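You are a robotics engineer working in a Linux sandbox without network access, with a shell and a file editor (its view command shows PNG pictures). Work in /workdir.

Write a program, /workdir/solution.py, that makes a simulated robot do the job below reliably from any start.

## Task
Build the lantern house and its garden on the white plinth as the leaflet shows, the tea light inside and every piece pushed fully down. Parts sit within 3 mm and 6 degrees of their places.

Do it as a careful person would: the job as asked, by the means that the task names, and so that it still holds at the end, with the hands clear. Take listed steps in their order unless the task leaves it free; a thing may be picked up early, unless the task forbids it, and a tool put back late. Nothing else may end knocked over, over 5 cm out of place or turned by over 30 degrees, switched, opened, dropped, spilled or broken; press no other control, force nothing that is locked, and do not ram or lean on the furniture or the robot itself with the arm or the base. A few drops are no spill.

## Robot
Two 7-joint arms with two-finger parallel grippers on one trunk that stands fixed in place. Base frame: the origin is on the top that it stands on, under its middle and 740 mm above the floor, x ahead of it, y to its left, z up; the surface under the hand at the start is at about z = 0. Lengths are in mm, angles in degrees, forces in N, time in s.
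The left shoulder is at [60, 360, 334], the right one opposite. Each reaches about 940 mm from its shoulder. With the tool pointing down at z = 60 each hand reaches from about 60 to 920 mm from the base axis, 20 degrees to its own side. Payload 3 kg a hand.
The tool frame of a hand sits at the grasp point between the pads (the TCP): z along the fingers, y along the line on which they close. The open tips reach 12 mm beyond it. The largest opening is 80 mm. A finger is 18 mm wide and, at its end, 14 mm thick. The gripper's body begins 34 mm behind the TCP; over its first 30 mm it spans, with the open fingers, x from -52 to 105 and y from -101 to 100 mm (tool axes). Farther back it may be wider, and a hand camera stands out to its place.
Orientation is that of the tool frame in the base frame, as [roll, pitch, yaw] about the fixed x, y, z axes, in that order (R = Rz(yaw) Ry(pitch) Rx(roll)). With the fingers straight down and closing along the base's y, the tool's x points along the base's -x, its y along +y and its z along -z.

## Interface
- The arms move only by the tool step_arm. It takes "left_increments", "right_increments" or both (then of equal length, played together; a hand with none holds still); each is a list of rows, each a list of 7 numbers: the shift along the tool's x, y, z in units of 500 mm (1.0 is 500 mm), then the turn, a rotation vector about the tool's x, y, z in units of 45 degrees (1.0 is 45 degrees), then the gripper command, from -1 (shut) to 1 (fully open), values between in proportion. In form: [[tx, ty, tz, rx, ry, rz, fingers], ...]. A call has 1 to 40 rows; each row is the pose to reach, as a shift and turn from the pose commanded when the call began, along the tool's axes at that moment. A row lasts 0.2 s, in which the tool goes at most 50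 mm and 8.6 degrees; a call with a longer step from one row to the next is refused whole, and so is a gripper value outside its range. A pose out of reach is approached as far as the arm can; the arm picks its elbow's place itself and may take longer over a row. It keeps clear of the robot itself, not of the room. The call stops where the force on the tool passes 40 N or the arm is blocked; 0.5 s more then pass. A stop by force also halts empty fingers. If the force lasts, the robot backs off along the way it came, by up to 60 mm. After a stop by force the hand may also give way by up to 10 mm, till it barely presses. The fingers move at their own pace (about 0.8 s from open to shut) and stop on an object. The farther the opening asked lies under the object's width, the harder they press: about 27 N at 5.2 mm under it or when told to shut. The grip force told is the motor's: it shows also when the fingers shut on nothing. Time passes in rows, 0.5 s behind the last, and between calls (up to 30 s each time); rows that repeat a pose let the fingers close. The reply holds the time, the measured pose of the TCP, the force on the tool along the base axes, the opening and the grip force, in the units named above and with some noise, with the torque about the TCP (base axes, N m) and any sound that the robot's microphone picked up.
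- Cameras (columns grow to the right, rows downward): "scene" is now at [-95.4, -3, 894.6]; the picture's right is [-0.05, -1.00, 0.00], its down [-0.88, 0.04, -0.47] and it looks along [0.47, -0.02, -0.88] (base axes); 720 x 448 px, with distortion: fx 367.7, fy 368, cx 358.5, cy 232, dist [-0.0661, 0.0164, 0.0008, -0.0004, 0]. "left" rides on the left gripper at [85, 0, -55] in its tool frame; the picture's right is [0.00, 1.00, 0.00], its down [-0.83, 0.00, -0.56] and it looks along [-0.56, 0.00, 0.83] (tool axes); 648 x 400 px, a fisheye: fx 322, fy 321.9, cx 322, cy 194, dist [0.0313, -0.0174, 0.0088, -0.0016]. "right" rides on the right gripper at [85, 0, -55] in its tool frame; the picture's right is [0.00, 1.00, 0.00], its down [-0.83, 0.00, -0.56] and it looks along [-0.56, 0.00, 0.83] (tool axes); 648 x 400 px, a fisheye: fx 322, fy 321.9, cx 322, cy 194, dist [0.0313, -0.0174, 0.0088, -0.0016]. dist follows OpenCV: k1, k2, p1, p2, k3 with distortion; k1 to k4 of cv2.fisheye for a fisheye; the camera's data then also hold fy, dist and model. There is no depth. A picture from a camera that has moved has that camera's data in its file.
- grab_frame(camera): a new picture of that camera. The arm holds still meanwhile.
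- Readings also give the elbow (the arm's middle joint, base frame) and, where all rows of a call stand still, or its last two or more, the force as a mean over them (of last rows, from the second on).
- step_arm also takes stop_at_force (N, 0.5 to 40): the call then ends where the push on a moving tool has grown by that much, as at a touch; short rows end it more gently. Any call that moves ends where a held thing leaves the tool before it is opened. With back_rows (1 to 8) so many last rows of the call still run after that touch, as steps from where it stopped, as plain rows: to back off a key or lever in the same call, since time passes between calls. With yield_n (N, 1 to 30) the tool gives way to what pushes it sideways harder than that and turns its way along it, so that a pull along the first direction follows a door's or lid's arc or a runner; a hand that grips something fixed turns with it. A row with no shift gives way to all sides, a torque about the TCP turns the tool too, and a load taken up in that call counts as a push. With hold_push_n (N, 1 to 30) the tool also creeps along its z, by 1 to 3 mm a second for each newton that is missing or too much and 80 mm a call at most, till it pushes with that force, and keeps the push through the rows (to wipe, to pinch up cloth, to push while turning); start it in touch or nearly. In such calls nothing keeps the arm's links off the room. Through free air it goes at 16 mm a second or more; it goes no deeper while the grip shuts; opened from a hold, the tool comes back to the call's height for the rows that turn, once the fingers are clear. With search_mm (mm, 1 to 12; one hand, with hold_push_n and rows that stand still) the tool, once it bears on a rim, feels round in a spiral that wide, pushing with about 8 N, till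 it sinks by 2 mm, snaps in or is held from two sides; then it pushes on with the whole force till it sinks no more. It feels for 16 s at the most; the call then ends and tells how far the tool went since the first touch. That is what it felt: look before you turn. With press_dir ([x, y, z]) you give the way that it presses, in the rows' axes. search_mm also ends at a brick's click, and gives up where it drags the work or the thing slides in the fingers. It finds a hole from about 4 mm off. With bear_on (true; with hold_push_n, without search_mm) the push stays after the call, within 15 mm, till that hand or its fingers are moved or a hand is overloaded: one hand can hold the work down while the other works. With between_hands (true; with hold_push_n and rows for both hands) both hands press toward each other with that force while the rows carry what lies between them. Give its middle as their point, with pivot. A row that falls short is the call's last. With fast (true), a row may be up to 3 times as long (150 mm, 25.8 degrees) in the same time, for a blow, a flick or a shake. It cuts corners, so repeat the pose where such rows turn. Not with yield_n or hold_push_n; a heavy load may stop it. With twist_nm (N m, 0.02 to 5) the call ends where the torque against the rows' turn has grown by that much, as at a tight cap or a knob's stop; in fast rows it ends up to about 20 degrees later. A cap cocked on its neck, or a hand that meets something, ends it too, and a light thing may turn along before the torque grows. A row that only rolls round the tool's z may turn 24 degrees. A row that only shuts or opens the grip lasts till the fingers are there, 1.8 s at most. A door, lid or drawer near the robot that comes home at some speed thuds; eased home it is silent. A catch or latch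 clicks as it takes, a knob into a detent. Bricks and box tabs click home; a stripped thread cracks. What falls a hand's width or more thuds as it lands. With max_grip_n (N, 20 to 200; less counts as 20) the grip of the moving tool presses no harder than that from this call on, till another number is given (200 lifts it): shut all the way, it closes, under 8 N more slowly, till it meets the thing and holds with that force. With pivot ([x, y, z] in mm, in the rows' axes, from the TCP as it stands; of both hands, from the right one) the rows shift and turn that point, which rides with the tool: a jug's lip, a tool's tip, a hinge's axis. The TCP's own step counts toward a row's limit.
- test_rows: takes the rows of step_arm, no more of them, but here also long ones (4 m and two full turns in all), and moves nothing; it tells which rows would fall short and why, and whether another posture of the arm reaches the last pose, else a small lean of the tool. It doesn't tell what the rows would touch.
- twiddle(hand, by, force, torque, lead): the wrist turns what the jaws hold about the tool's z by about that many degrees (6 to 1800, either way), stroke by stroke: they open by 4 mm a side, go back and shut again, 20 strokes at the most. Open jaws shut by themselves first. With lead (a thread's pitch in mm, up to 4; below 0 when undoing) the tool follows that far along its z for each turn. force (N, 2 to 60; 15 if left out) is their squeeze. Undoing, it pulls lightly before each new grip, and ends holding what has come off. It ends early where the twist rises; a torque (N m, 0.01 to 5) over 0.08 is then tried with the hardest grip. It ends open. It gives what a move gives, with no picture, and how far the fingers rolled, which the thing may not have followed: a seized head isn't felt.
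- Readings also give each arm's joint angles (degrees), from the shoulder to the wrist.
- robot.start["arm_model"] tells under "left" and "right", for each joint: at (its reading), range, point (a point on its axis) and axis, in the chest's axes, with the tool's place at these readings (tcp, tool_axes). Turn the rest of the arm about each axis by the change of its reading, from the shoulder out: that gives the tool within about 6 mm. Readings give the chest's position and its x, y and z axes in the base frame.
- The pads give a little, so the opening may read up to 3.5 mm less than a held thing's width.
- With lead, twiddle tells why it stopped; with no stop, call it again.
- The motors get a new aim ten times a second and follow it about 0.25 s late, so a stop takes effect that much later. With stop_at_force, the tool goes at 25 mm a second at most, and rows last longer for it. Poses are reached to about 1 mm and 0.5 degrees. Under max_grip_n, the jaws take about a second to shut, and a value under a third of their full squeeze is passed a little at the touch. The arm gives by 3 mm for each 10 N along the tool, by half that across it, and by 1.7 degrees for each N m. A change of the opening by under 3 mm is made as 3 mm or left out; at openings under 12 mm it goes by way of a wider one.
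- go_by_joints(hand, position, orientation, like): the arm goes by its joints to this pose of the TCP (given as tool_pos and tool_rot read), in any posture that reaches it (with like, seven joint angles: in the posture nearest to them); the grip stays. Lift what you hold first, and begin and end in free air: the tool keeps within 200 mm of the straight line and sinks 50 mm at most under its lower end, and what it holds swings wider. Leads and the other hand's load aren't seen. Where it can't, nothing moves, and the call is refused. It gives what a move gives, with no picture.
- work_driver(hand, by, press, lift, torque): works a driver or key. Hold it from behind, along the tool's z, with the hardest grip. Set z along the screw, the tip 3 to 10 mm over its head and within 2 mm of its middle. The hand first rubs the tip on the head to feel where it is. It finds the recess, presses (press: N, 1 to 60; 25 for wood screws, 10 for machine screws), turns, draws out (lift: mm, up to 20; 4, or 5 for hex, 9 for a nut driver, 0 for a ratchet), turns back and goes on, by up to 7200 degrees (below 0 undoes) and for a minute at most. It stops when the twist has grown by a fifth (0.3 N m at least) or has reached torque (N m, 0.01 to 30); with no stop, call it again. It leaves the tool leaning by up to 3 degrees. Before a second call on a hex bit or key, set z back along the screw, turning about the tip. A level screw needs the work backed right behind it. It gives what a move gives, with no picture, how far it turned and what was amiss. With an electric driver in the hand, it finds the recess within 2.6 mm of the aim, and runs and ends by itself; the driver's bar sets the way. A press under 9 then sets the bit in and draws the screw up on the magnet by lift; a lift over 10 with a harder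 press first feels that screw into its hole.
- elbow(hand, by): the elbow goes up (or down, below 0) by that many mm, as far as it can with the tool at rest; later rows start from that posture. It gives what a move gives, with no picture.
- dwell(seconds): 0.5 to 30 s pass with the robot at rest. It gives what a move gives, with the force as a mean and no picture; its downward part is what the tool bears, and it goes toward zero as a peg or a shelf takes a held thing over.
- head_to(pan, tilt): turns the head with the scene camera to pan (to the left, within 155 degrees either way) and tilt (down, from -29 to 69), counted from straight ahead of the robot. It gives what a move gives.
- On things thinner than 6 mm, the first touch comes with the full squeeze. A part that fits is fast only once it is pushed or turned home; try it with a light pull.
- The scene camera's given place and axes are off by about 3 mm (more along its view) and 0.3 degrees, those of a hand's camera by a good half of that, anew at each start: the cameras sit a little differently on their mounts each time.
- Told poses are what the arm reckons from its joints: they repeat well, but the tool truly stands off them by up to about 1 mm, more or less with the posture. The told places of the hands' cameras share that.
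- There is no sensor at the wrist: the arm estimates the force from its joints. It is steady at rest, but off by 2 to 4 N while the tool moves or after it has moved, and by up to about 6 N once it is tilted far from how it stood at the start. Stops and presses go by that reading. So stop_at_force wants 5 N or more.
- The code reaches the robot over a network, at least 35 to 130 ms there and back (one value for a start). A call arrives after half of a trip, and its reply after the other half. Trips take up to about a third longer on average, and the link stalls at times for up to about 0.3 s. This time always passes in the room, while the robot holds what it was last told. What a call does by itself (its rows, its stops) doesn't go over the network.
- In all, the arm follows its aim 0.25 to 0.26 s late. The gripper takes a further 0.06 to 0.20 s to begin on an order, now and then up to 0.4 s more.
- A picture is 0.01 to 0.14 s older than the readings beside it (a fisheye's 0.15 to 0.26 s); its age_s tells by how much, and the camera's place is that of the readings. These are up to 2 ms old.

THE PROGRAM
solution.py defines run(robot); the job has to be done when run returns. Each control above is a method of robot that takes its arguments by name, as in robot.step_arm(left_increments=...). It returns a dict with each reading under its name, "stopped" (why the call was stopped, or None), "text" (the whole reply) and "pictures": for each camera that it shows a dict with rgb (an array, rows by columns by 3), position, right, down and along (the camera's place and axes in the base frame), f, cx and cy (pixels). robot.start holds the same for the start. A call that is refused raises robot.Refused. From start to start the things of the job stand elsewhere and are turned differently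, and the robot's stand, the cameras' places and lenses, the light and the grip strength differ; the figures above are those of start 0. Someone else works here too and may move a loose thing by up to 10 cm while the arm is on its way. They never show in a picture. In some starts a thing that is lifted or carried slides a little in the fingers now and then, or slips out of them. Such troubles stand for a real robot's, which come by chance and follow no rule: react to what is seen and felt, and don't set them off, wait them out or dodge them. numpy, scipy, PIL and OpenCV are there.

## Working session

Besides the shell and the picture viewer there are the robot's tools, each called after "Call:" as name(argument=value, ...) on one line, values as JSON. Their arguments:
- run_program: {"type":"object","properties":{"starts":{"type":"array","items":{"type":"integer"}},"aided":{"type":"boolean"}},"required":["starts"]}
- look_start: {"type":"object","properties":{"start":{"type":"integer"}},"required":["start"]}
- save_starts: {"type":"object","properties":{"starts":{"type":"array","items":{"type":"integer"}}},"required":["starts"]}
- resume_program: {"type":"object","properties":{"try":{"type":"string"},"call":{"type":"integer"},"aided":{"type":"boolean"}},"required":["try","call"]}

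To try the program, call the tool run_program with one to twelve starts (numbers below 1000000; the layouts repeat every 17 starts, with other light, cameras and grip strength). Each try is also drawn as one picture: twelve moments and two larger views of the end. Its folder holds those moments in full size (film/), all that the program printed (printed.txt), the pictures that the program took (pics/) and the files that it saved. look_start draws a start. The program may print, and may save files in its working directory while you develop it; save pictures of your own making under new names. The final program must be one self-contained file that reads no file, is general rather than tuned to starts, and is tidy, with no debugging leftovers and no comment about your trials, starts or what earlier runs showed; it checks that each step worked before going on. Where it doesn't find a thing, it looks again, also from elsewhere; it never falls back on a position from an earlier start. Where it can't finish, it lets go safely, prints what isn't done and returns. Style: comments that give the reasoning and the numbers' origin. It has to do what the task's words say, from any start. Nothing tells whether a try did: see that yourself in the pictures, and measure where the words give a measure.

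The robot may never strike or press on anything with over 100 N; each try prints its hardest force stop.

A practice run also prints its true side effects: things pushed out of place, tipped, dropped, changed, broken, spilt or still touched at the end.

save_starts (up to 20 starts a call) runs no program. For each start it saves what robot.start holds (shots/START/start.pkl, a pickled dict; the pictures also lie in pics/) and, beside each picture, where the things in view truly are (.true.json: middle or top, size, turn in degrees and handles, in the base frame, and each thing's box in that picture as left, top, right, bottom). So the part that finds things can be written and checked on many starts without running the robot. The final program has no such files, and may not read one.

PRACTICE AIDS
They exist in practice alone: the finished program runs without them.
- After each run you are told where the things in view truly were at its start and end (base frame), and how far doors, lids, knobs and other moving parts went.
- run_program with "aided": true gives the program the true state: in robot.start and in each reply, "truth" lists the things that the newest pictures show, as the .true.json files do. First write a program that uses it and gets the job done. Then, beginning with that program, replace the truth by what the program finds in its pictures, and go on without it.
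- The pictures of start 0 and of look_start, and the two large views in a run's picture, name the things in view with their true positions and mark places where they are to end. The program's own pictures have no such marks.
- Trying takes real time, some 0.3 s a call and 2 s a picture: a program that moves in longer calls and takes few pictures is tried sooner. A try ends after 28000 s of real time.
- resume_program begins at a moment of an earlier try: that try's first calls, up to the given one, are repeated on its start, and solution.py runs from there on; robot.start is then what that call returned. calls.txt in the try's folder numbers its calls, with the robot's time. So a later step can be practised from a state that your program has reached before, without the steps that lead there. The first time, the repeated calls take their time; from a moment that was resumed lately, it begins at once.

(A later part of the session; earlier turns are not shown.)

```bash
cd /workdir; cat dev/d_motion.py
```

```text
# ---------------------------------------------------------------------------
# The arms: kinematics, clearance and motion
# ---------------------------------------------------------------------------

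KEEP_OFF = 9  # the robot halts a hand 9 to 30 mm short of the balls that stand for its links here


def hand_boxes(opening):
    """The hand as boxes (low corner, high corner) in the tool frame.

    The outer bounds are the gripper's stated ones; how they split into body,
    side box and camera is measured in a side view of the hand.
    """
    half = opening / 2
    return np.array([
        [[-9.5, half, -8], [9.5, half + 15, 12]], [[-9.5, -half - 15, -8], [9.5, -half, 12]],      # tips
        [[-10.5, half + 2, -34], [10.5, half + 27, -8]], [[-10.5, -half - 27, -34], [10.5, -half - 2, -8]],
        [[-22, -102, -135], [22, 102, -34]],     # body, with the flange's knob and cable
        [[-52, -22, -86], [-22, 22, -40]],       # box on the body's back
        [[62, -22, -90], [112, 22, -36]],        # camera
        [[22, -12, -106], [90, 12, -62]],        # its bracket
        [[-45, -45, -160], [45, 45, -106]]], float)  # flange


def box_gap(boxes, points, enough=15):
    """The least distance from any of the points to any of the boxes, counted up to what is enough."""
    points = np.ascontiguousarray(points.T)
    low, high = boxes[:, 0, :, None], boxes[:, 1, :, None]
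    points = np.compress(((points > low.min(0) - enough) & (points < high.max(0) + enough)).all(0), points, 1)
    beyond = np.maximum(np.maximum(low - points, points - high), 0)
    return np.sqrt((beyond ** 2).sum(1).min(initial=enough ** 2))


def box_points(boxes, spacing):
    """Points on the surfaces of boxes."""
    clouds = []
    for low, high in np.asarray(boxes, float):
        steps = [np.linspace(a, b, int(np.ceil((b - a) / spacing)) + 1) for a, b in zip(low, high)]
        grid = np.stack(np.meshgrid(*steps), -1).reshape(-1, 3)
        clouds.append(grid[((grid == low) | (grid == high)).any(1)])
    return np.vstack(clouds)


def drum_points(x, y, radius, height):
    """Points on the side of an upright cylinder."""
    return [(*point, z) for z in range(0, height + 1, 10) for point in circle(x, y, radius, radius)]


# The head's motor, bracket, mast and camera, which turn with its pan, as the cameras see them.
HEAD_BOXES = np.array([[[-36, -36, 0], [36, 36, 88]], [[-140, -30, 87], [79, 30, 110]],
                       [[-80, -25, 110], [20, 25, 400]], [[-170, -60, 400], [-10, 60, 950]]])
HEAD = np.vstack([box_points(HEAD_BOXES, 10), drum_points(0, 0, 50, 50)])
# The outlines of the stands of the arms and of the head, as the scene camera sees them.
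STANDS = [[(-95, y + 65), (-95, y - 65), (60, y - 95), *circle(60, y, 74, 5, -50, 50), (60, y + 95)] for y in (360, -360)]
STANDS += [circle(0, 0, 48, 12)]
# The space round each arm's foot that the robot itself keeps its hands out of, as test_rows tells it.
FEET = np.array([point for y in (354, -354) for x, radius, height in ((66, 97, 120), (-30, 85, 80), (62, 70, 300))
                 for point in drum_points(x, y, radius, height)])


def box_shape(boxes):
    return Shape([face for low, high in boxes for face in prism(
        oblong(*(low + high)[:2] / 2, *(high - low)[:2]), low[2], high[2], "unknown")], 50)


# The robot's own parts, as they hide things in a picture.
HEAD_SHAPE, FINGER_SHAPE = box_shape(HEAD_BOXES[:3]), box_shape(hand_boxes(0)[[0, 2]])
BODY_SHAPE, HAND_SHAPE = box_shape(hand_boxes(0)[4:5]), box_shape(hand_boxes(0)[4:])
STANDS_SHAPE = Shape([face for outline in STANDS for face in prism(outline, 0, 40, "unknown")], 50)
DISC_SHAPE = Shape(prism(circle(0, 0, 1, 14), -1, 0, "unknown")[:1])


class Chain:
    """Kinematics of one arm, for many postures at once, from robot.start["arm_model"]."""

    def __init__(self, model, chest):
        self.at = np.array(model["at"])
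        self.low, self.high = np.array(model["range"]).T
        self.point = apply(chest, model["point"])
        self.axis = unit(np.array(model["axis"]) @ chest[:3, :3].T)
        self.tool = chest @ frame(model["tcp"], np.array(model["tool_axes"][2]), model["tool_axes"][0])
        self.skew = np.cross(np.eye(3), self.axis[:, None])
        # The links as balls (link, centre, radius). The forearm's slim half runs on the arm's inner side.
        shoulder, _, upper, elbow, wrist, _, flange = self.point
        inner = -self.axis[5] * np.sign(shoulder[1])
        back = self.axis[4] * np.sign(self.axis[4] @ (elbow - wrist))
        balls = [(0, shoulder - [0, 0, drop], radius) for drop, radius in ((310, 100), (240, 78), (170, 68), (100, 72))]
        balls += [(0, shoulder + side * self.axis[1], 68) for side in (-65, 0, 65)]
        balls += [(2, shoulder + share * (upper - shoulder), 68) for share in (0.3, 0.55, 0.8)]
        balls += [(3, elbow + side * self.axis[3], 65) for side in (-50, 50)]
        balls += [(4, wrist + along * back + out * inner, radius) for along, out, radius in (
            (320, 0, 62), (230, 0, 62), (150, 50, 55), (75, 85, 48), (0, 75, 58), (0, 0, 55))]
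        balls += [(5, flange - up * self.tool[:3, 2], 55) for up in (55, 100, 140)]
        self.ball_link, self.ball_centre, self.ball_radius = (np.array(column) for column in zip(*balls))

    def links(self, postures):
        """How each link has moved from the model's posture (n x 7 x 4 x 4)."""
        angle = np.radians(np.atleast_2d(postures) - self.at)[..., None, None]
        turn = np.eye(3) + np.sin(angle) * self.skew + (1 - np.cos(angle)) * (self.skew @ self.skew)
        links = np.zeros(turn.shape[:2] + (4, 4))
        links[..., :3, :3], links[..., 3, 3] = turn, 1
        links[..., :3, 3] = self.point - (turn @ self.point[..., None])[..., 0]
        for joint in range(1, 7):
            links[:, joint] = links[:, joint - 1] @ links[:, joint]
        return links

    def tools(self, postures):
        return self.links(postures)[:, 6] @ self.tool

    def balls(self, postures):
        links = self.links(postures)[:, self.ball_link]
        return (links[..., :3, :3] @ self.ball_centre[..., None])[..., 0] + links[..., :3, 3]

    def solve(self, goal, postures, rounds):
        """Damped least squares from each posture; gives the postures and which of them reach the goal."""
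        for _ in range(rounds):
            links = self.links(postures)
            tools = links[:, 6] @ self.tool
            axes = (links[..., :3, :3] @ self.axis[..., None])[..., 0]
            points = (links[..., :3, :3] @ self.point[..., None])[..., 0] + links[..., :3, 3]
            # 300 mm of shift weigh as much as a radian of turn.
            jacobian = np.concatenate([np.cross(axes, tools[:, None, :3, 3] - points) / 300, axes], -1)
            turn = Rotation.from_matrix(goal[:3, :3] @ np.swapaxes(tools[:, :3, :3], 1, 2)).as_rotvec()
            error = np.c_[(goal[:3, 3] - tools[:, :3, 3]) / 300, turn]
            if np.abs(error).max() < 1e-4:
                break
            for _ in range(2):  # the second pass does without the joints that press on a limit
                square = np.swapaxes(jacobian, 1, 2) @ jacobian + 1e-3 * np.eye(6)
                step = np.degrees(jacobian @ np.linalg.solve(square, error[..., None]))[..., 0]
                jacobian = jacobian * ~(((postures <= self.low + 1) & (step < 0))
                                        | ((postures >= self.high - 1) & (step > 0)))[..., None]
            step /= np.maximum(1, np.abs(step).max(1, keepdims=True) / 25)
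            postures = np.clip(postures + step, self.low + 1, self.high - 1)
        return postures, norm(error, axis=1) < 2e-3

    def strain(self, postures):
        """A cost that grows near joint limits, with a stretched arm and with a twisted one."""
        room = np.minimum(postures - self.low, self.high - postures)
        return (np.exp(-room / 7).sum(1) * 6 + np.exp(-(postures[:, 3] - 30) / 10) * 4
                + np.clip((18 - postures[:, 5]) / 5, 0, 5) + (postures[:, 2] / 90) ** 2 + (postures[:, 4] / 140) ** 2)


class Arm:
    """One arm: its readings, what it holds, and moves that keep clear of what the room holds."""

    def __init__(self, robot, name, room):
        self.robot, self.name, self.room = robot, name, room
        axes = np.array(robot.start["chest axes"])
        self.chain = Chain(robot.start["arm_model"][name], frame(robot.start["chest position"], axes[2], axes[0]))
        self.side = np.sign(self.chain.point[0, 1])
        self.other = None
        self.load = None       # the thing in the fingers
        self.hold = None       # its pose in the tool frame
        self.grip_width = 0.0  # its width between the pads
        self.tries = 0         # to seat it with this grip
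        self.claims = []       # postures that it is about to take
        self.missed = []       # poses that it has failed to reach; later plans shun them
        self.read(robot.start)
        self.opening = min(self.width, 80.0)  # as commanded
        camera = robot.start["pictures"][name]
        self.mount = inverse(self.tool) @ frame(camera["position"], np.array(camera["along"]), camera["right"])
        # Parked, the arm hides next to nothing from the scene camera. With a load it waits lower and farther in.
        self.parked, self.waiting = (
            self.chain.solve(pose(380, y * self.side, z, yaw=15 * self.side) @ DOWN,
                             np.array([[0.0, -10, 0, 125, 0, 60, 0]]), 40)[0][0] for y, z in ((470, 400), (300, 290)))
        self.found = np.tile(self.parked, (4, 1))  # the latest postures that took a wide search

    def read(self, reply):
        self.reply = reply  # DEV
        held = self.load is not None and self.grips()  # a part that slips out is remembered where it left the hand
        self.tool = pose(*reply[self.name + "_tool_pos"], *reply[self.name + "_tool_rot"])
        self.posture = np.array(reply[self.name + "_joint angles"])
        self.force = np.array(reply[self.name + "_contact_force"])  # DEV
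        self.width = reply[self.name + "_width"]
        if held:
            self.load.pose = self.tool @ self.hold

    @contextlib.contextmanager
    def supposing(self, **changes):
        """Plans made within take the arm to be in another state."""
        if "posture" in changes:
            changes["tool"] = self.chain.tools(changes["posture"])[0]
        before = {name: getattr(self, name) for name in changes}
        vars(self).update(changes)
        try:
            yield
        finally:
            vars(self).update(before)

    def call(self, control, **arguments):
        reply = control(**arguments)
        self.read(reply)
        self.other.read(reply)
        return reply["stopped"]

    def shapes(self, eye, own_camera):
        """The arm as placed shapes for a drawing; each ball of the links is a disc that faces the eye."""
        shapes = [(BODY_SHAPE if own_camera else HAND_SHAPE, self.tool)]
        shapes += [(FINGER_SHAPE, self.tool @ pose(yaw=yaw) @ pose(y=self.width / 2)) for yaw in (0, 180)]
        for centre, radius in zip(self.chain.balls(self.posture)[0], 1.15 * self.chain.ball_radius):
            shapes.append((DISC_SHAPE, frame(centre, eye - centre, [1, 2, 3]) @ np.diag([radius] * 3 + [1])))
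        return shapes

    # Straight moves

    def rows(self, goals):
        steps = [between(self.tool, goal) / [500, 500, 500, 45, 45, 45] for goal in goals]
        return {self.name + "_increments": [[*step.tolist(), float(self.opening / 40 - 1)] for step in steps]}

    def follow(self, goals, **options):
        """One row per pose; gives the reason if the call was stopped."""
        return self.call(self.robot.step_arm, **self.rows(goals), **options)

    def line(self, goal, pace=25.0, **options):
        return self.follow(strides(self.tool, goal, pace), **options)

    def rehearse(self, goal):
        """Asks the robot whether it would go straight there and back, as it picks its elbow's place itself."""
        rows = self.rows(strides(self.tool, goal, 10) + strides(goal, self.tool, 10))
        if "fall short" in self.robot.test_rows(**rows)["text"]:
            self.missed += [self.tool, goal]
            raise Trouble(f"the {self.name} arm would not get all the way")

    def move(self, goal, pace=25.0):
        """A straight move through free air, checked."""
        self.check(goal, self.line(goal, pace))

    def check(self, goal, stopped):
        distance, angle = apart(self.tool, goal)
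        if stopped or distance > 6 or angle > 3:
            self.missed += [] if stopped else [goal]
            raise Trouble(f"the {self.name} arm did not arrive ({stopped or 'out of reach'})")

    def fingers(self, opening, **options):
        self.opening = float(np.clip(opening, 0, 80))
        self.follow([self.tool], **options)

    def grips(self):
        """Whether the opening fits the held part: the pads give by up to 3.5 mm, and shut they read 0."""
        return max(0.8, self.grip_width - 4.5) < self.width < self.grip_width + 4

    def check_grip(self):
        if not self.grips():
            raise Trouble(f"the {self.load.name} has slipped out of the fingers")

    def forget_load(self):
        part, self.load = self.load, None
        part.held = False
        return part

    # Planned moves

    def obstacles(self, with_other=True):
        """Points on the room's things and the other hand, and the other arm's balls with their radii."""
        other = self.other
        postures = np.array([other.posture] + other.claims if with_other else [other.parked])
        points = np.vstack([self.room.points(), *apply(other.chain.tools(postures), other.outline())])
        return cKDTree(points), np.vstack(other.chain.balls(postures)), np.tile(other.chain.ball_radius, len(postures))

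    def hand_gap(self, tools, obstacles):
        """The free distance round the hand and its load in each pose."""
        tree, balls, radii = obstacles
        hand = apply(tools, self.outline())
        return np.min([tree.query(hand, distance_upper_bound=60)[0], self.room.inside(hand),
                       (distances(hand, balls) - radii).min(2) - KEEP_OFF], (0, 2))

    def body_gap(self, postures, obstacles):
        """The free distance round the links in each posture, and between the hand and the robot itself."""
        chain, (tree, theirs, their_radii) = self.chain, obstacles
        balls, radii = chain.balls(postures), chain.ball_radius
        hand = apply(chain.tools(postures), self.outline())
        moving, trunk, foot = chain.ball_link >= 2, chain.ball_link <= 2, chain.ball_link == 0
        near = np.min([tree.query(balls[:, moving], distance_upper_bound=130)[0], self.room.inside(balls[:, moving]),
                       (distances(balls[:, moving], theirs) - their_radii).min(2)], 0) - radii[moving]
        # The forearm passes close by the arm's own foot in many good postures, so that gap counts fourfold.
        forearm = distances(balls[:, -7:-4], balls[:, foot]) - radii[-7:-4, None] - radii[foot]
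        return np.min([near.min(1) - KEEP_OFF, 4 * forearm.min((1, 2)),
                       (distances(hand, theirs) - their_radii).min((1, 2)) - KEEP_OFF,
                       (distances(hand, balls[:, trunk]) - radii[trunk]).min((1, 2)) - KEEP_OFF,
                       (distances(balls[:, -4:], balls[:, trunk]) - radii[trunk]).min((1, 2)) - 55 - KEEP_OFF], 0)

    def outline(self):
        """Points on the hand and its load, in the tool frame."""
        points = box_points(hand_boxes(self.width), 30)
        return points if self.load is None else np.vstack([points, apply(self.hold, self.load.shape.sparse)])

    def way_in(self, goals):
        """These poses, led in from straight above, from where the hand and its load have 28 mm of room."""
        above = np.array([raised(goals[0], height) for height in range(0, 181, 20)])
        tree, balls, _ = self.obstacles()
        gaps = self.hand_gap(above, (tree, balls, 0))  # going up gains nothing on the other arm
        top = np.argmax(gaps >= min(28, gaps.max() - 3))
        return list(above[top:0:-3]) + goals

    def best_posture(self, goals, margin=4.0):
        """(cost, posture at the first pose) for running straight through these poses; the cost may be endless."""
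        chain, obstacles, best = self.chain, self.obstacles(), (np.inf, None)
        if self.hand_gap(goals[0][None], obstacles)[0] < margin:
            return best
        run = goals[:1] + [tool for start, end in zip(goals, goals[1:]) for tool in strides(start, end, 35)]
        reach = goals[-1][:3, 3] - chain.point[0]
        usual = [np.degrees(np.arctan2(reach[1], reach[0])) * chain.axis[0, 2], 10, 0, 125, 0, 50, -45]
        for count, spread in ((48, 1), (96, 1.8)):
            seeds = usual + RANDOM.normal(size=(count, 7)) * spread * [45, 30, 45, 20, 55, 25, 90]
            # A posture that was hard to find for a plan has to be found again when the plan is carried out.
            seeds[:5] = self.posture, *self.found[np.argsort(np.abs(
                (chain.tools(self.found) - goals[0]) / [1, 1, 1, 200]).sum((1, 2)))[:4]]
            # The last pose is the tightest, so the postures are found there and followed back.
            postures, reached = chain.solve(goals[-1], np.clip(seeds, chain.low, chain.high), 30)
            best = min(best, self.follow_back(run, postures[reached], obstacles, margin), key=lambda result: result[0])
            if best[0] < 8 or not reached.any():
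                break
        if best[0] < np.inf and spread > 1:
            self.found = np.vstack([best[1], self.found[:200]])
        return best

    def follow_back(self, goals, postures, obstacles, margin):
        costs = np.zeros(len(postures))
        for goal in goals[::-1]:
            if len(postures):
                before = postures
                postures, free = self.chain.solve(goal, postures, 8)
                gaps = self.body_gap(postures, obstacles)
                costs = np.maximum(costs, self.chain.strain(postures) + np.abs(postures - before).max(1) / 60
                                   + np.maximum(22 - gaps, 0) / 4 + np.maximum(8 - gaps, 0))
                free &= gaps > (margin if goal is goals[0] else 2)
                postures, costs = postures[free], costs[free]
        if len(postures) == 0:
            return np.inf, None
        costs += np.abs(postures - self.posture).max(1) / 150
        costs += 4 * sum(max(apart(goal, missed)) < 25 for goal in goals for missed in self.missed)
        return costs.min(), postures[costs.argmin()]

    def route(self, goal):
        """Postures that lead to the goal posture along free, straight lines in joint space."""
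        chain, ends, obstacles = self.chain, np.array([self.posture, goal]), self.obstacles()
        end_place = chain.tools(ends)[:, :3, 3]

        def gaps(postures):
            """The room round the hand and round the links, and how safe a place it is to lose a part in."""
            tools = chain.tools(postures)
            safety = np.minimum(self.room.from_edge(tools[:, :3, 3]), 550 - tools[:, 2, 3])
            return np.c_[self.hand_gap(tools, obstacles), self.body_gap(postures, obstacles),
                         np.maximum(safety, 0 if self.load else np.inf)]

        def free(postures):
            # Near an end, no more room is asked for than that end itself has.
            away = distances(chain.tools(postures)[:, :3, 3], end_place)[..., None]
            needed = (np.minimum(0.75 * end_gaps, 1.2 * end_gaps) - 1 + away * margins / 280).min(1)
            return (gaps(postures) >= np.minimum(margins, needed)).all(1)

        def scatter(postures, spread):
            return np.clip(postures + RANDOM.normal(size=postures.shape) * spread, chain.low + 8, chain.high - 8)

        # The hand needs 35 mm, as the points on it lie 30 mm apart; the links' balls make do with less.
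        # Lost at the arm's full pace, a part flies and tumbles some 200 mm, so it is carried low and off the edge.
        end_gaps = gaps(ends)
        for search, margins in ((way_by_one_via, (35, 30, 200)), (way_by_one_via, (35, 15, 150)),
                                (way_by_trees, (35, 12, 100)), (way_by_trees, (30, 8, 0)), (way_by_trees, (30, 5, 0))):
            way = search(*ends, free, scatter)
            if way:
                return way
        self.missed.append(chain.tools(goal)[0])
        raise Trouble(f"the {self.name} arm finds no free way")

    def go(self, posture):
        goal = self.chain.tools(posture)[0]
        angles = Rotation.from_matrix(goal[:3, :3]).as_euler("xyz", degrees=True)
        return self.call(self.robot.go_by_joints, hand=self.name, position=goal[:3, 3].tolist(),
                         orientation=angles.tolist(), like=posture.tolist())

    def swing(self, posture):
        """Goes by the joints, in pieces whose bow stays well inside what go_by_joints allows.

        Gives False if the robot has taken another posture for the same pose, from which the rest may not be free.
        """
        start = self.posture
        way = self.chain.tools(np.linspace(start, posture, 9))
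        places, stopped = way[:, :3, 3], "refused"
        bow = norm(places - np.linspace(places[0], places[-1], 9), axis=1).max()
        if bow < 130 and places[:, 2].min() > places[[0, -1], 2].min() - 30:
            try:
                stopped = self.go(posture)
            except self.robot.Refused:
                print('REFUSED', self.name, start, posture, self.other.posture)  # DEV
                if np.abs(posture - start).max() < 20:  # over so short a piece, rows keep the posture too
                    stopped = self.follow(way[1:])
        if stopped == "refused":
            return self.swing((start + posture) / 2) and self.swing(posture)
        if stopped and (self.load is None or self.grips()):  # it has run into something, and backs out
            with contextlib.suppress(self.robot.Refused):
                self.go(start)
        self.check(way[-1], stopped)
        if np.abs(posture - self.posture).max() > 6: print('OFF', self.name, start, posture, self.posture)  # DEV
        return np.abs(posture - self.posture).max() < 12

    def travel(self, posture):
        goal = self.chain.tools(posture)[0]
        for _ in range(4):
            if (np.abs(posture - self.posture).max() < 0.5 or all(map(self.swing, self.route(posture)))
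                    or max(apart(self.tool, goal)) < 3):
                return
        self.missed.append(goal)
        raise Trouble(f"the {self.name} arm does not keep to its way")

    def rise(self):
        """Goes straight up out of whatever surrounds the hand."""
        way = self.way_in([self.tool])
        if len(way) > 1:
            self.line(way[0], 15)

    def park(self, may_ask=True):
        """Goes to its parking posture. If that fails, the other arm is asked out of the way first."""
        posture = self.parked if self.load is None else self.waiting
        try:
            if apart(self.tool, self.chain.tools(posture)[0])[0] > 20:
                self.rise()
                self.travel(posture)
        except Trouble:
            if not may_ask:
                raise
            self.other.park(may_ask=False)
            self.park(may_ask=False)


def free_share(start, end, free):
    """How much of the straight line between two postures is free, from its start on."""
    way = np.linspace(start, end, int(np.abs(end - start).max() / 2.5) + 3)
    for first in range(0, len(way), 12):
        blocked = np.flatnonzero(~free(way[first:first + 12]))
        if len(blocked):
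            return (first + blocked[0] - 1) / (len(way) - 1)
    return 1


def way_by_one_via(start, goal, free, scatter):
    """The straight way, or one with a single small detour."""
    if free_share(start, goal, free) == 1:
        return [goal]
    for spread in (12, 25):
        vias = scatter(start + RANDOM.random((120, 1)) * (goal - start), spread)
        vias = vias[free(vias)]
        for via in vias[np.argsort(norm(vias - start, axis=1) + norm(vias - goal, axis=1))][:20]:
            if free_share(goal, via, free) == 1 and free_share(start, via, free) == 1:
                return [via, goal]
    return []


def way_by_trees(start, goal, free, scatter):
    """Grows a tree of free ways from each end till the two meet (RRT-Connect), then cuts the corners."""
    trees = [[start]], [[goal]]
    for i in range(160):
        tree = trees[i % 2]
        target, tips = scatter(tree[RANDOM.integers(len(tree))][-1], RANDOM.choice([12, 35])), []
        for tree in (tree, trees[1 - i % 2]):
            branch = min(tree, key=lambda way: norm(way[-1] - target))
            share = free_share(branch[-1], target, free)
            if share < 1:
                target = branch[-1] + 0.8 * share * (target - branch[-1])
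                if share <= 0 or np.abs(target - branch[-1]).max() < 4:
                    break
            tree.append(branch + [target])
            tips.append(share)
        if tips[1:] == [1]:
            rest, way = trees[0][-1][1:] + trees[1][-1][-2::-1], [start]
            while rest:
                far = next(j for j in reversed(range(len(rest))) if j == 0 or free_share(way[-1], rest[j], free) == 1)
                way, rest = way + [rest[far]], rest[far + 1:]
            return way[1:]
    return []


def distances(first, second):
    """All distances between two sets of points (... x n x m)."""
    squares = (first ** 2).sum(-1)[..., None] + (second ** 2).sum(-1)[..., None, :]
    return np.sqrt(np.maximum(squares - 2 * first @ np.swapaxes(second, -1, -2), 0))
```

```bash
cd /workdir; sed -n 1,400p dev/e_job.py
```

```text
# ---------------------------------------------------------------------------
# Planning: which arm takes a part, with which grip, and how it sets it in
# ---------------------------------------------------------------------------

STANDOFF = 55      # the hand camera has all of a part in sight from this far before the grip
HOVER = 30         # a part is measured this far above where it could first touch
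LET_GO = 10        # how much wider than a part the fingers open to leave it
HEAD_REACH = 230   # farther than this from its stand, the head's bracket is in no hand's way
PASSING = 20       # the cost of passing a part to the other hand; an easy way costs about 2, a very tight one 10
EASY_MEETING = 10  # what the ways of both hands cost in an easy passing; that much is part of PASSING


@dataclass
class Way:
    """A straight run of one hand through some poses, and the posture that it begins in."""
    cost: float = np.inf
    posture: np.ndarray = None
    goals: list = None
    arm: Arm = None
    hold: np.ndarray = None  # the part's pose in the tool frame at the last pose
    width: float = 0.0
    opening: float = 0.0


def cheapest(ways):
    return min(ways, key=lambda way: way.cost, default=Way())


def tightness(points, opening, tools, least=1.5, dip=3):
    """A cost for how near the hand, less the last mm of its tips (dip), comes to the points or the table."""
    boxes = hand_boxes(opening)
    boxes[:2, 1, 2] -= dip
    gap = min(box_gap(boxes, np.vstack(apply(inverse(tools), points))),
              apply(np.array(tools), box_points(boxes, 300))[..., 2].min())
    return np.inf if gap < least else max(0, 7 - gap) / 2


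def roomy_grips(room, part, place, turns=(0,)):
    """(cost, grip, opening) for each grip that there is room for round the part in this place, the best first."""
    points, found = room.fine_points(part, spot(place, part.shape.centre), 260), []
    dip = 3 if part.kind.flat else 0  # only for a plate do the tips go right down to the ground
    for turn, grip in itertools.product(turns, itertools.chain(*map(part.kind.twin_grips, part.kind.grips))):
        grip = replace(grip, tool=pose(yaw=turn) @ grip.tool)
        tool = place @ grip.tool
        if lean(tool @ DOWN) < 65:
            passed = [tool @ pose(z=-back) for back in (0, 15, 30, STANDOFF)] + [raised(tool, 20), raised(tool, 45)]
            # 10 mm a side forgive any error of measurement; 4 mm still do where there is no room.
            tight, opening = min((tightness(points, opening, passed, dip=dip) + cost, opening)
                                 for cost, opening in enumerate([min(grip.width + 20, 80), grip.width + 8]))
            if tight < np.inf:
                found.append((tight + grip.cost + lean(tool @ DOWN) / 30, grip, opening))
    return sorted(found, key=lambda entry: entry[0])


def way_to_take(arm, part, cost, grip, opening):
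    tool = part.pose @ grip.tool
    with arm.supposing(width=opening):
        goals = arm.way_in([tool @ pose(z=-STANDOFF), tool])
        strain, posture = arm.best_posture(goals)
    return Way(cost + strain, posture, goals, arm, inverse(grip.tool), grip.width, opening)


def way_to_seat(arm, part, hold, width, seat):
    """The way to set a part into its seat. Pushed from the side or off its middle, it would swing in the fingers."""
    ways, seat = [], arm.room.plinth.pose @ seat
    slant, lever = lean(hold @ DOWN), norm(inverse(hold)[:2, 3])
    if slant > (75 if lever < 12 else 55):
        return Way()
    points = arm.room.fine_points(part, seat[:3, 3], 260)
    for twin in part.kind.twins():
        tool = seat @ twin @ inverse(hold)
        tight = tightness(points, width + LET_GO, [raised(tool, height) for height in (0, 20, 45)])
        if tight < np.inf:
            with arm.supposing(load=part, hold=hold, width=width):
                goals = arm.way_in([raised(tool, part.kind.entry + HOVER), tool])
                cost, posture = arm.best_posture(goals)
            ways.append(Way(cost + tight + slant / 8 + lever / 10, posture, goals, arm, hold @ inverse(twin), width))
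    return cheapest(ways)


def seating_grips(arm, part, seat):
    """(cost, grip) for each grip with which this arm can set the part into its seat."""
    with arm.other.supposing(posture=arm.other.parked, load=None):
        costs = [way_to_seat(arm, part, inverse(grip.tool), grip.width, seat).cost for grip in part.kind.grips]
    return [(cost + grip.cost, twin) for cost, grip in zip(costs, part.kind.grips) if cost < np.inf
            for twin in part.kind.twin_grips(grip)]


def clear_grips(hold, width, wanted):
    """Those of the wanted grips that keep clear of a hand that holds the part so, the best first."""
    holder, found = box_points(np.vstack([hand_boxes(width), hand_boxes(width + LET_GO)[:4]]), 6), []
    for cost, grip in wanted:
        taken = hold @ grip.tool  # the taker's tool in the holder's frame
        passed = [taken @ pose(z=-back) for back in (0, 25, STANDOFF)] + [raised(taken, 25), raised(taken, STANDOFF)]
        gap = box_gap(hand_boxes(grip.width + 20), np.vstack(apply(inverse(passed), holder)))
        if gap > 3:
            found.append((cost + max(0, 12 - gap) / 2, grip))
    return sorted(found, key=lambda entry: entry[0])


def offering_grips(kind, wanted):
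    """(cost, grip) for each grip that leaves one of the wanted grips free for the other hand."""
    return [(cost + grip.cost, twin) for grip in kind.grips
            for cost, _ in clear_grips(inverse(grip.tool), grip.width, wanted)[:1] for twin in kind.twin_grips(grip)]


def ways_to_pass(giver, part, hold, width, wanted):
    """The giver's way to a meeting in free air, and the taker's way there to one of the wanted grips."""
    room, best = giver.room, (Way(), Way())
    # Best low and over bare table, where a part that slips does no harm.
    places = np.array(list(itertools.product((250, 320, 390), (-160, -80, 0, 80, 160), (170, 230, 300))), float)
    dislikes = places[:, 2] / 100 - np.minimum(cKDTree(room.points()[:, :2]).query(places[:, :2])[0], 60) / 40
    for cost, grip in clear_grips(hold, width, wanted)[:6]:
        # Both hands slant down alike toward the meeting, each from its own side.
        toward = (hold @ grip.tool)[:3, 2]
        meeting = frame([0, 0, 0], toward - [0, 0, 1], -toward - [-0.01, 0, 1])
        level = frame([0, 0, 0], np.array([0, giver.side, 0]), [0, 0, 1])
        for i in RANDOM.permutation(len(places))[:24]:
            if cost + dislikes[i] + 7 < best[1].cost:
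                yaw, roll = RANDOM.normal(size=2) * 25
                tool = pose(*places[i], yaw=yaw) @ level @ pose(yaw=roll) @ inverse(meeting)
                best = min(best, meet(giver, part, hold, width, tool, grip, cost + dislikes[i]), key=lambda ways: ways[1].cost)
    return best


def meet(giver, part, hold, width, tool, grip, cost):
    taker, goal, opening = giver.other, tool @ hold @ grip.tool, grip.width + 20
    with giver.supposing(load=part, hold=hold, width=width), taker.supposing(posture=taker.parked, width=opening):
        given = Way(*giver.best_posture([tool, tool @ pose(z=-STANDOFF)], 25), [tool], giver)
        if given.cost == np.inf or taker.hand_gap(goal[None], taker.obstacles(False))[0] < 25:
            return Way(), Way()
        with giver.supposing(posture=given.posture):
            goals = [goal @ pose(z=-STANDOFF - 50), goal @ pose(z=-STANDOFF), goal]
            taking, posture = taker.best_posture(goals, 15)
    return given, Way(cost + given.cost + taking, posture, goals, taker, inverse(grip.tool), grip.width, opening)


def plan_pass(giver, seat, limit):
    """Ways to pass the held part on, if that costs less than the limit. It may have to change hands three times."""
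    part, best = giver.load, (Way(), Way())
    for passes, seater in enumerate((giver.other, giver, giver.other), 1):
        if passes * PASSING + 2 < limit:
            wanted = seating_grips(seater, part, seat)
            for _ in range(passes - 1):
                wanted = offering_grips(part.kind, wanted)
            given, taken = ways_to_pass(giver, part, giver.hold, giver.grip_width, wanted)
            if passes * PASSING + taken.cost - EASY_MEETING < limit:
                best, limit = (given, taken), passes * PASSING + taken.cost - EASY_MEETING
    return best


def plan_pick(arms, part, seat):
    """The best way to take a part: to seat it, else to pass it on, else at least to lay it down elsewhere."""
    best, takes, choices = Way(), [], roomy_grips(arms[0].room, part, part.pose)
    if part.kind.turns > 2 and len(choices) < 30:  # a round part in a tight spot: every 5 degrees
        choices = roomy_grips(arms[0].room, part, part.pose, range(0, 30, 5))
    for choice, arm in itertools.product(choices, arms):
        if choice[0] + 2 < best.cost:
            with arm.other.supposing(posture=arm.other.parked):
                way = way_to_take(arm, part, *choice)
                if way.cost + 1 < best.cost:
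                    takes.append(way)
                    with arm.supposing(posture=way.posture):
                        onward = way_to_seat(arm, part, way.hold, way.width, seat)
                    best = cheapest([best, replace(way, cost=way.cost + onward.cost)])
    takes = sorted((way for way in takes if way.cost + PASSING < best.cost), key=lambda way: way.cost)[:12]
    wanted = {arm: seating_grips(arm.other, part, seat) for arm in arms if takes}
    if takes and best.cost == np.inf and not any(wanted.values()):
        raise Trouble(f"there was no room to set the {part.name} in")
    for way in takes:
        if way.cost + PASSING < best.cost:
            onward = ways_to_pass(way.arm, part, way.hold, way.width, wanted[way.arm])[1]
            best = cheapest([best, replace(way, cost=way.cost + PASSING + min(onward.cost - EASY_MEETING, 30))])
    return best


def shove_lanes(room, part, place, up, points):
    """(cost, bearing, length) for each straight shift of a part toward a spot with more room, the best first."""
    own, lanes = apply(place, part.shape.dense), []
    standing = cKDTree(points[points[:, 2] > own[:, 2].min() + 3])
    for bearing in np.arange(0, 360, 15) + np.degrees(np.arctan2(up[1], up[0])):
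        ahead = pose(yaw=bearing)[:3, 0]
        swept = own + np.arange(0, 181, 5)[:, None, None] * ahead
        gaps, inland = standing.query(swept)[0], room.from_edge(swept).min(1)
        # It may slide along what it touches now, but not run into anything more.
        touching = (gaps < 3).sum(1)
        last = np.argmax(np.r_[(touching > 1.3 * touching[0] + 3) | (inland < min(50, inland[0])), True]) - 1
        if last >= 3 and abs(ahead @ up) < 0.2:  # a leaning plate can only be pushed along its foot
            cost, stop = min((stop / 8 + np.mean(300 / (gaps[stop] + 10))
                              + 24 / (1 + len(roomy_grips(room, part, pose(*5 * stop * ahead) @ place))), stop)
                             for stop in {min(last, stop) for stop in (12, 24, 36)})
            # Chance has a say, so that a shove that moved nothing is not repeated for ever.
            lanes.append((cost + 3 * RANDOM.random(), bearing, min(5 * stop, 70)))
    return sorted(lanes)


def plan_shove(arms, part):
    """A way for the shut fingers to push a part by its edge toward where there is more room."""
    room, best = arms[0].room, Way()
    place = room.settled(part, np.array([part.pose]), at_rest=False)[0]
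    own, points = apply(place, part.shape.dense), room.fine_points(part, part.centre, 320)
    up = place[:3, 1] * np.sign(place[2, 1]) if part.kind.flat else np.array([0, 0, 1])  # away from what it lies on
    corners = box_points(hand_boxes(0)[:2], 300)
    for (cost, bearing, length), _ in itertools.product(shove_lanes(room, part, place, up, points), range(400)):
        aside, slant = RANDOM.normal(size=2) * [part.shape.radius / 2.5, 35]
        cost += abs(aside) / 10 + abs(slant) / 20
        if cost + 2 > best.cost or abs(slant) > 65:
            continue
        lane = pose(*part.centre[:2], yaw=bearing) @ pose(y=aside)
        ahead, local = lane[:3, 0], apply(inverse(lane), own)
        rear = own[np.argsort(local[:, 0] + 100 * np.maximum(np.abs(local[:, 1]) - 4, 0))[:10]]
        # The tips' deepest corner runs 2 mm above the part's underside, and starts clear of it.
        tool = pose(pitch=slant, yaw=RANDOM.random() * 360) @ DOWN
        tips = apply(tool, corners)
        tool = pose(*rear[(rear @ up).argmin()] + 2 * up - tips[(tips @ up).argmin()]) @ tool
        backs = [pose(*-back * ahead) @ tool for back in range(5, 45, 5)]
        start = next((start for start in backs if tightness(own, 0, [start], 4) < np.inf), tool)
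        passed = [raised(start, HOVER)] + [pose(*ahead * (length + 8) * share) @ start for share in (0, 0.5, 1)]
        cost += tightness(own, 0, passed[:2]) + tightness(points, 0, [pose(*-2 * up) @ tool for tool in passed])
        for arm in arms:
            if cost + 2 < best.cost:
                with arm.supposing(width=0), arm.other.supposing(posture=arm.other.parked):
                    goals = arm.way_in(passed)
                    strain, posture = arm.best_posture(goals)
                best = cheapest([best, Way(cost + strain, posture, goals, arm)])
    return best


# ---------------------------------------------------------------------------
# Looking
# ---------------------------------------------------------------------------

# The pads fix a part's place across them and its turn against them; it can slide and swing between them.
IN_HAND = (4, 0.6, 4, 1.5, 6, 1.5)
# A hand camera makes out a part up to about 150 mm from where it aims, so these spots cover the table.
SPOTS = [(x, y, 30.0) for x, y in ((200, 300), (420, -300), (420, 300), (200, -300), (400, 0), (180, 0),
                                   (560, -430), (560, 430), (330, -560), (330, 560), (130, -540), (130, 540))]


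class Eyes:
    def __init__(self, robot, room, arms):
        self.robot, self.room, self.arms = robot, room, arms
        self.cameras = {name: Camera(name, picture) for name, picture in robot.start["pictures"].items()}
        self.pan = None  # of the head, as last commanded

    def look(self, *names):
        """Views of these cameras. The wait lets the arms settle and outlasts a picture's age."""
        self.arms[0].call(self.robot.dwell, seconds=0.5)
        views = []
        for name in names:
            picture = self.robot.grab_frame(camera=name)["pictures"][name]
            robot = [shape for arm in self.arms for shape in arm.shapes(picture["position"], arm.name == name)]
            robot += [(HEAD_SHAPE, self.room.head), (STANDS_SHAPE, np.eye(4))]
            views.append(View(self.cameras[name], picture, robot))
        return views

    def aim(self, arm, points, ranges, slopes, dislike, thing=None):
        """Brings a hand camera to where it has the points in sight; dislike rates the direction toward it."""
        middle, other = points.mean(0), arm.other
        points = points[::len(points) // 14 + 1]
        screens = cKDTree(np.vstack([self.room.fine_points(thing, middle, 450),
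                                     apply(other.tool, box_points(hand_boxes(other.width), 6))]))
        choices = []
        for distance, slope, bearing in itertools.product(ranges, slopes, range(0, 360, 20)):
            toward = pose(pitch=-slope, yaw=bearing)[:3, 0]
            eye = middle + distance * toward
            sight = points[:, None] + unit(eye - points)[:, None] * np.arange(9, distance - 60, 6)[:, None]
            hidden = np.isfinite(screens.query(sight, distance_upper_bound=4.5)[0]).any(1).mean()
            cost = (dislike(toward) + 6 * hidden + distance / 100 + abs(slope - slopes[0]) / 20
                    + norm(eye[:2] - arm.chain.point[0, :2]) / 500)
            # With the picture upside down the hand is upright, and above the line of sight.
            choices.append((cost, frame(eye, -toward, np.cross(toward, [0, 0, 1])) @ inverse(arm.mount)))
        choices.sort(key=lambda choice: choice[0])
        gaps, ways = arm.hand_gap(np.array([tool for _, tool in choices]), arm.obstacles()), [Way()] * 2
        for (cost, tool), gap in zip(choices, gaps):
            if gap > 30 and cost + 0.6 < ways[1].cost:
                strain, posture = arm.best_posture([tool], 28)
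                ways = sorted(ways + [Way(cost + strain / 2, posture)], key=lambda way: way.cost)
        for way in ways[:4]:
            with contextlib.suppress(Trouble):
                if way.cost < np.inf:
                    arm.travel(way.posture)
                    return True
        return False

    def views_round(self, arm, points, count, ranges, slopes, dislike=lambda toward: 0, thing=None):
        """Views of the points from up to so many sides."""
        views = []
        arm.other.park()
        for _ in range(count):
            taken = [unit((view.eye - points.mean(0))[:2]) for view in views]
            if self.aim(arm, points, ranges, slopes,
                        lambda toward: dislike(toward) + sum(4 * max(0, unit(toward[:2]) @ old) for old in taken), thing):
                views += self.look(arm.name)
        return views

    def close_views(self, points, *how, **more):
        """Such views by the empty hand that is best placed for them."""
        for arm in sorted(self.arms, key=lambda arm: -arm.side * points[:, 1].mean()):
            views = [] if arm.load else self.views_round(arm, points, *how, **more)
            if views:
                return views
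        return []

    def turn_head(self, pan):
        if pan != self.pan:
            self.arms[0].call(self.robot.head_to, pan=pan, tilt=63)
            self.pan, self.room.head = pan, pose(yaw=pan)

    def park_arms(self):
        for arm in sorted(self.arms, key=lambda arm: arm.load is not None):
            arm.park()

    def overview(self):
        self.park_arms()
        self.turn_head(0)
        return self.look("scene")

    def survey(self):
        """Clears the scene camera's view, finds everything and calibrates the cameras."""
        room = self.room
        for arm in self.arms:
            arm.move(raised(arm.tool, max(0, 370 - arm.tool[2, 3])))
        for arm in self.arms:
            arm.travel(arm.parked)
        self.turn_head(0)
        scene = self.look("scene")
        room.find_table(*scene)
        for base in [base for base in room.bases if not room.remeasure(base, scene, anywhere=True)]:
            self.find(base)
        room.floor = 120.0  # the loose parts are not known yet, but none is taller
        self.calibrate(scene)
        loose = [part for part in room.parts if part.base is None]
        for part in loose:
            room.remeasure(part, scene, anywhere=True)
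        # From afar one small part can pass for another, so each is checked from close by.
        for part in loose:
            with contextlib.suppress(Trouble):  # it is sought again when its turn comes
                self.examine(part)
        room.floor = 0.0

    def calibrate(self, views):
        """The plinth, seen from all round, tells how each camera sits on its mount."""
        room, plinth = self.room, self.room.plinth
        for arm in self.arms:
            views = views + self.views_round(arm, plinth.points, 3, (270, 310), (56, 66), thing=plinth)
        doubts = {camera: camera.doubt for camera in self.cameras.values()}
        doubts.update({view: np.array([0.5, 0.5, 0.5, 0.05, 0.05, 0.05]) for view in views})
        room.remeasure(plinth, views)
        for _ in range(2):
            adjust(room.backdrops(views, [plinth]), {plinth: (plinth.pose, ON_TABLE)}, doubts)
        if not judge(plinth, room.backdrops(views, [plinth])).good:
            for camera in self.cameras.values():
                camera.correction = np.eye(4)
            raise Trouble("the views of the plinth do not agree")
        for camera in self.cameras.values():
            camera.doubt = np.array([1, 1, 1, 0.1, 0.1, 0.1]) * (0.8 if camera.fisheye else 2)
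        for base in room.bases[1:]:
            room.remeasure(base, views[:1])

    def refresh(self):
        """Checks from above that all is where it was, and follows up what is not."""
        room, scene = self.room, self.overview()
        for base in room.bases:
            if base.pose is None or not (room.stays(base, scene) or room.remeasure(base, scene, anywhere=True)):
                self.find(base)
        for part in [part for part in room.known(room.bases) if not part.held and not room.stays(part, scene)]:
            with contextlib.suppress(Trouble):
                self.examine(part)

    def inspect(self):
        """Checks from all round that the parts on the plinth still sit in their places."""
        plinth = self.room.plinth
        views = self.close_views(spot(plinth.pose, [0, 0, 50])[None], 4, (290, 330, 370), (42, 52, 62))
        for part in self.room.riders(plinth):
            if views and self.room.sits(part, views) is False:
                self.examine(part)
        self.park_arms()

    def examine(self, part):
        """Measures a part from close by, and seeks it if it is gone. Gives the views that show it."""
        if part.base is not None:
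            normal = part.pose[:3, 1]
            for count in (1, 3):
                views = self.close_views(part.points, count, (200, 250, 300), (50, 38, 62),
                                         lambda toward: -3 * abs(toward @ normal), part)
                sits = self.room.sits(part, views) if views else None
                if sits or (sits is None and count > 1):
                    return views
            part.base = None
        return (part.pose is not None and self.track(part)) or self.find(part)

    def track(self, thing):
        """Close views of a thing, moved on till it lies where they aim; none if it is not in sight."""
        ranges = np.add((170, 220, 270), thing.shape.radius)
        for _ in range(3):
            aim, views = thing.centre, self.close_views(thing.points, 2, ranges, (44, 56, 68), thing=thing)
            if not views or self.room.locate(thing, views, anywhere=True).edges < 0.45:
```

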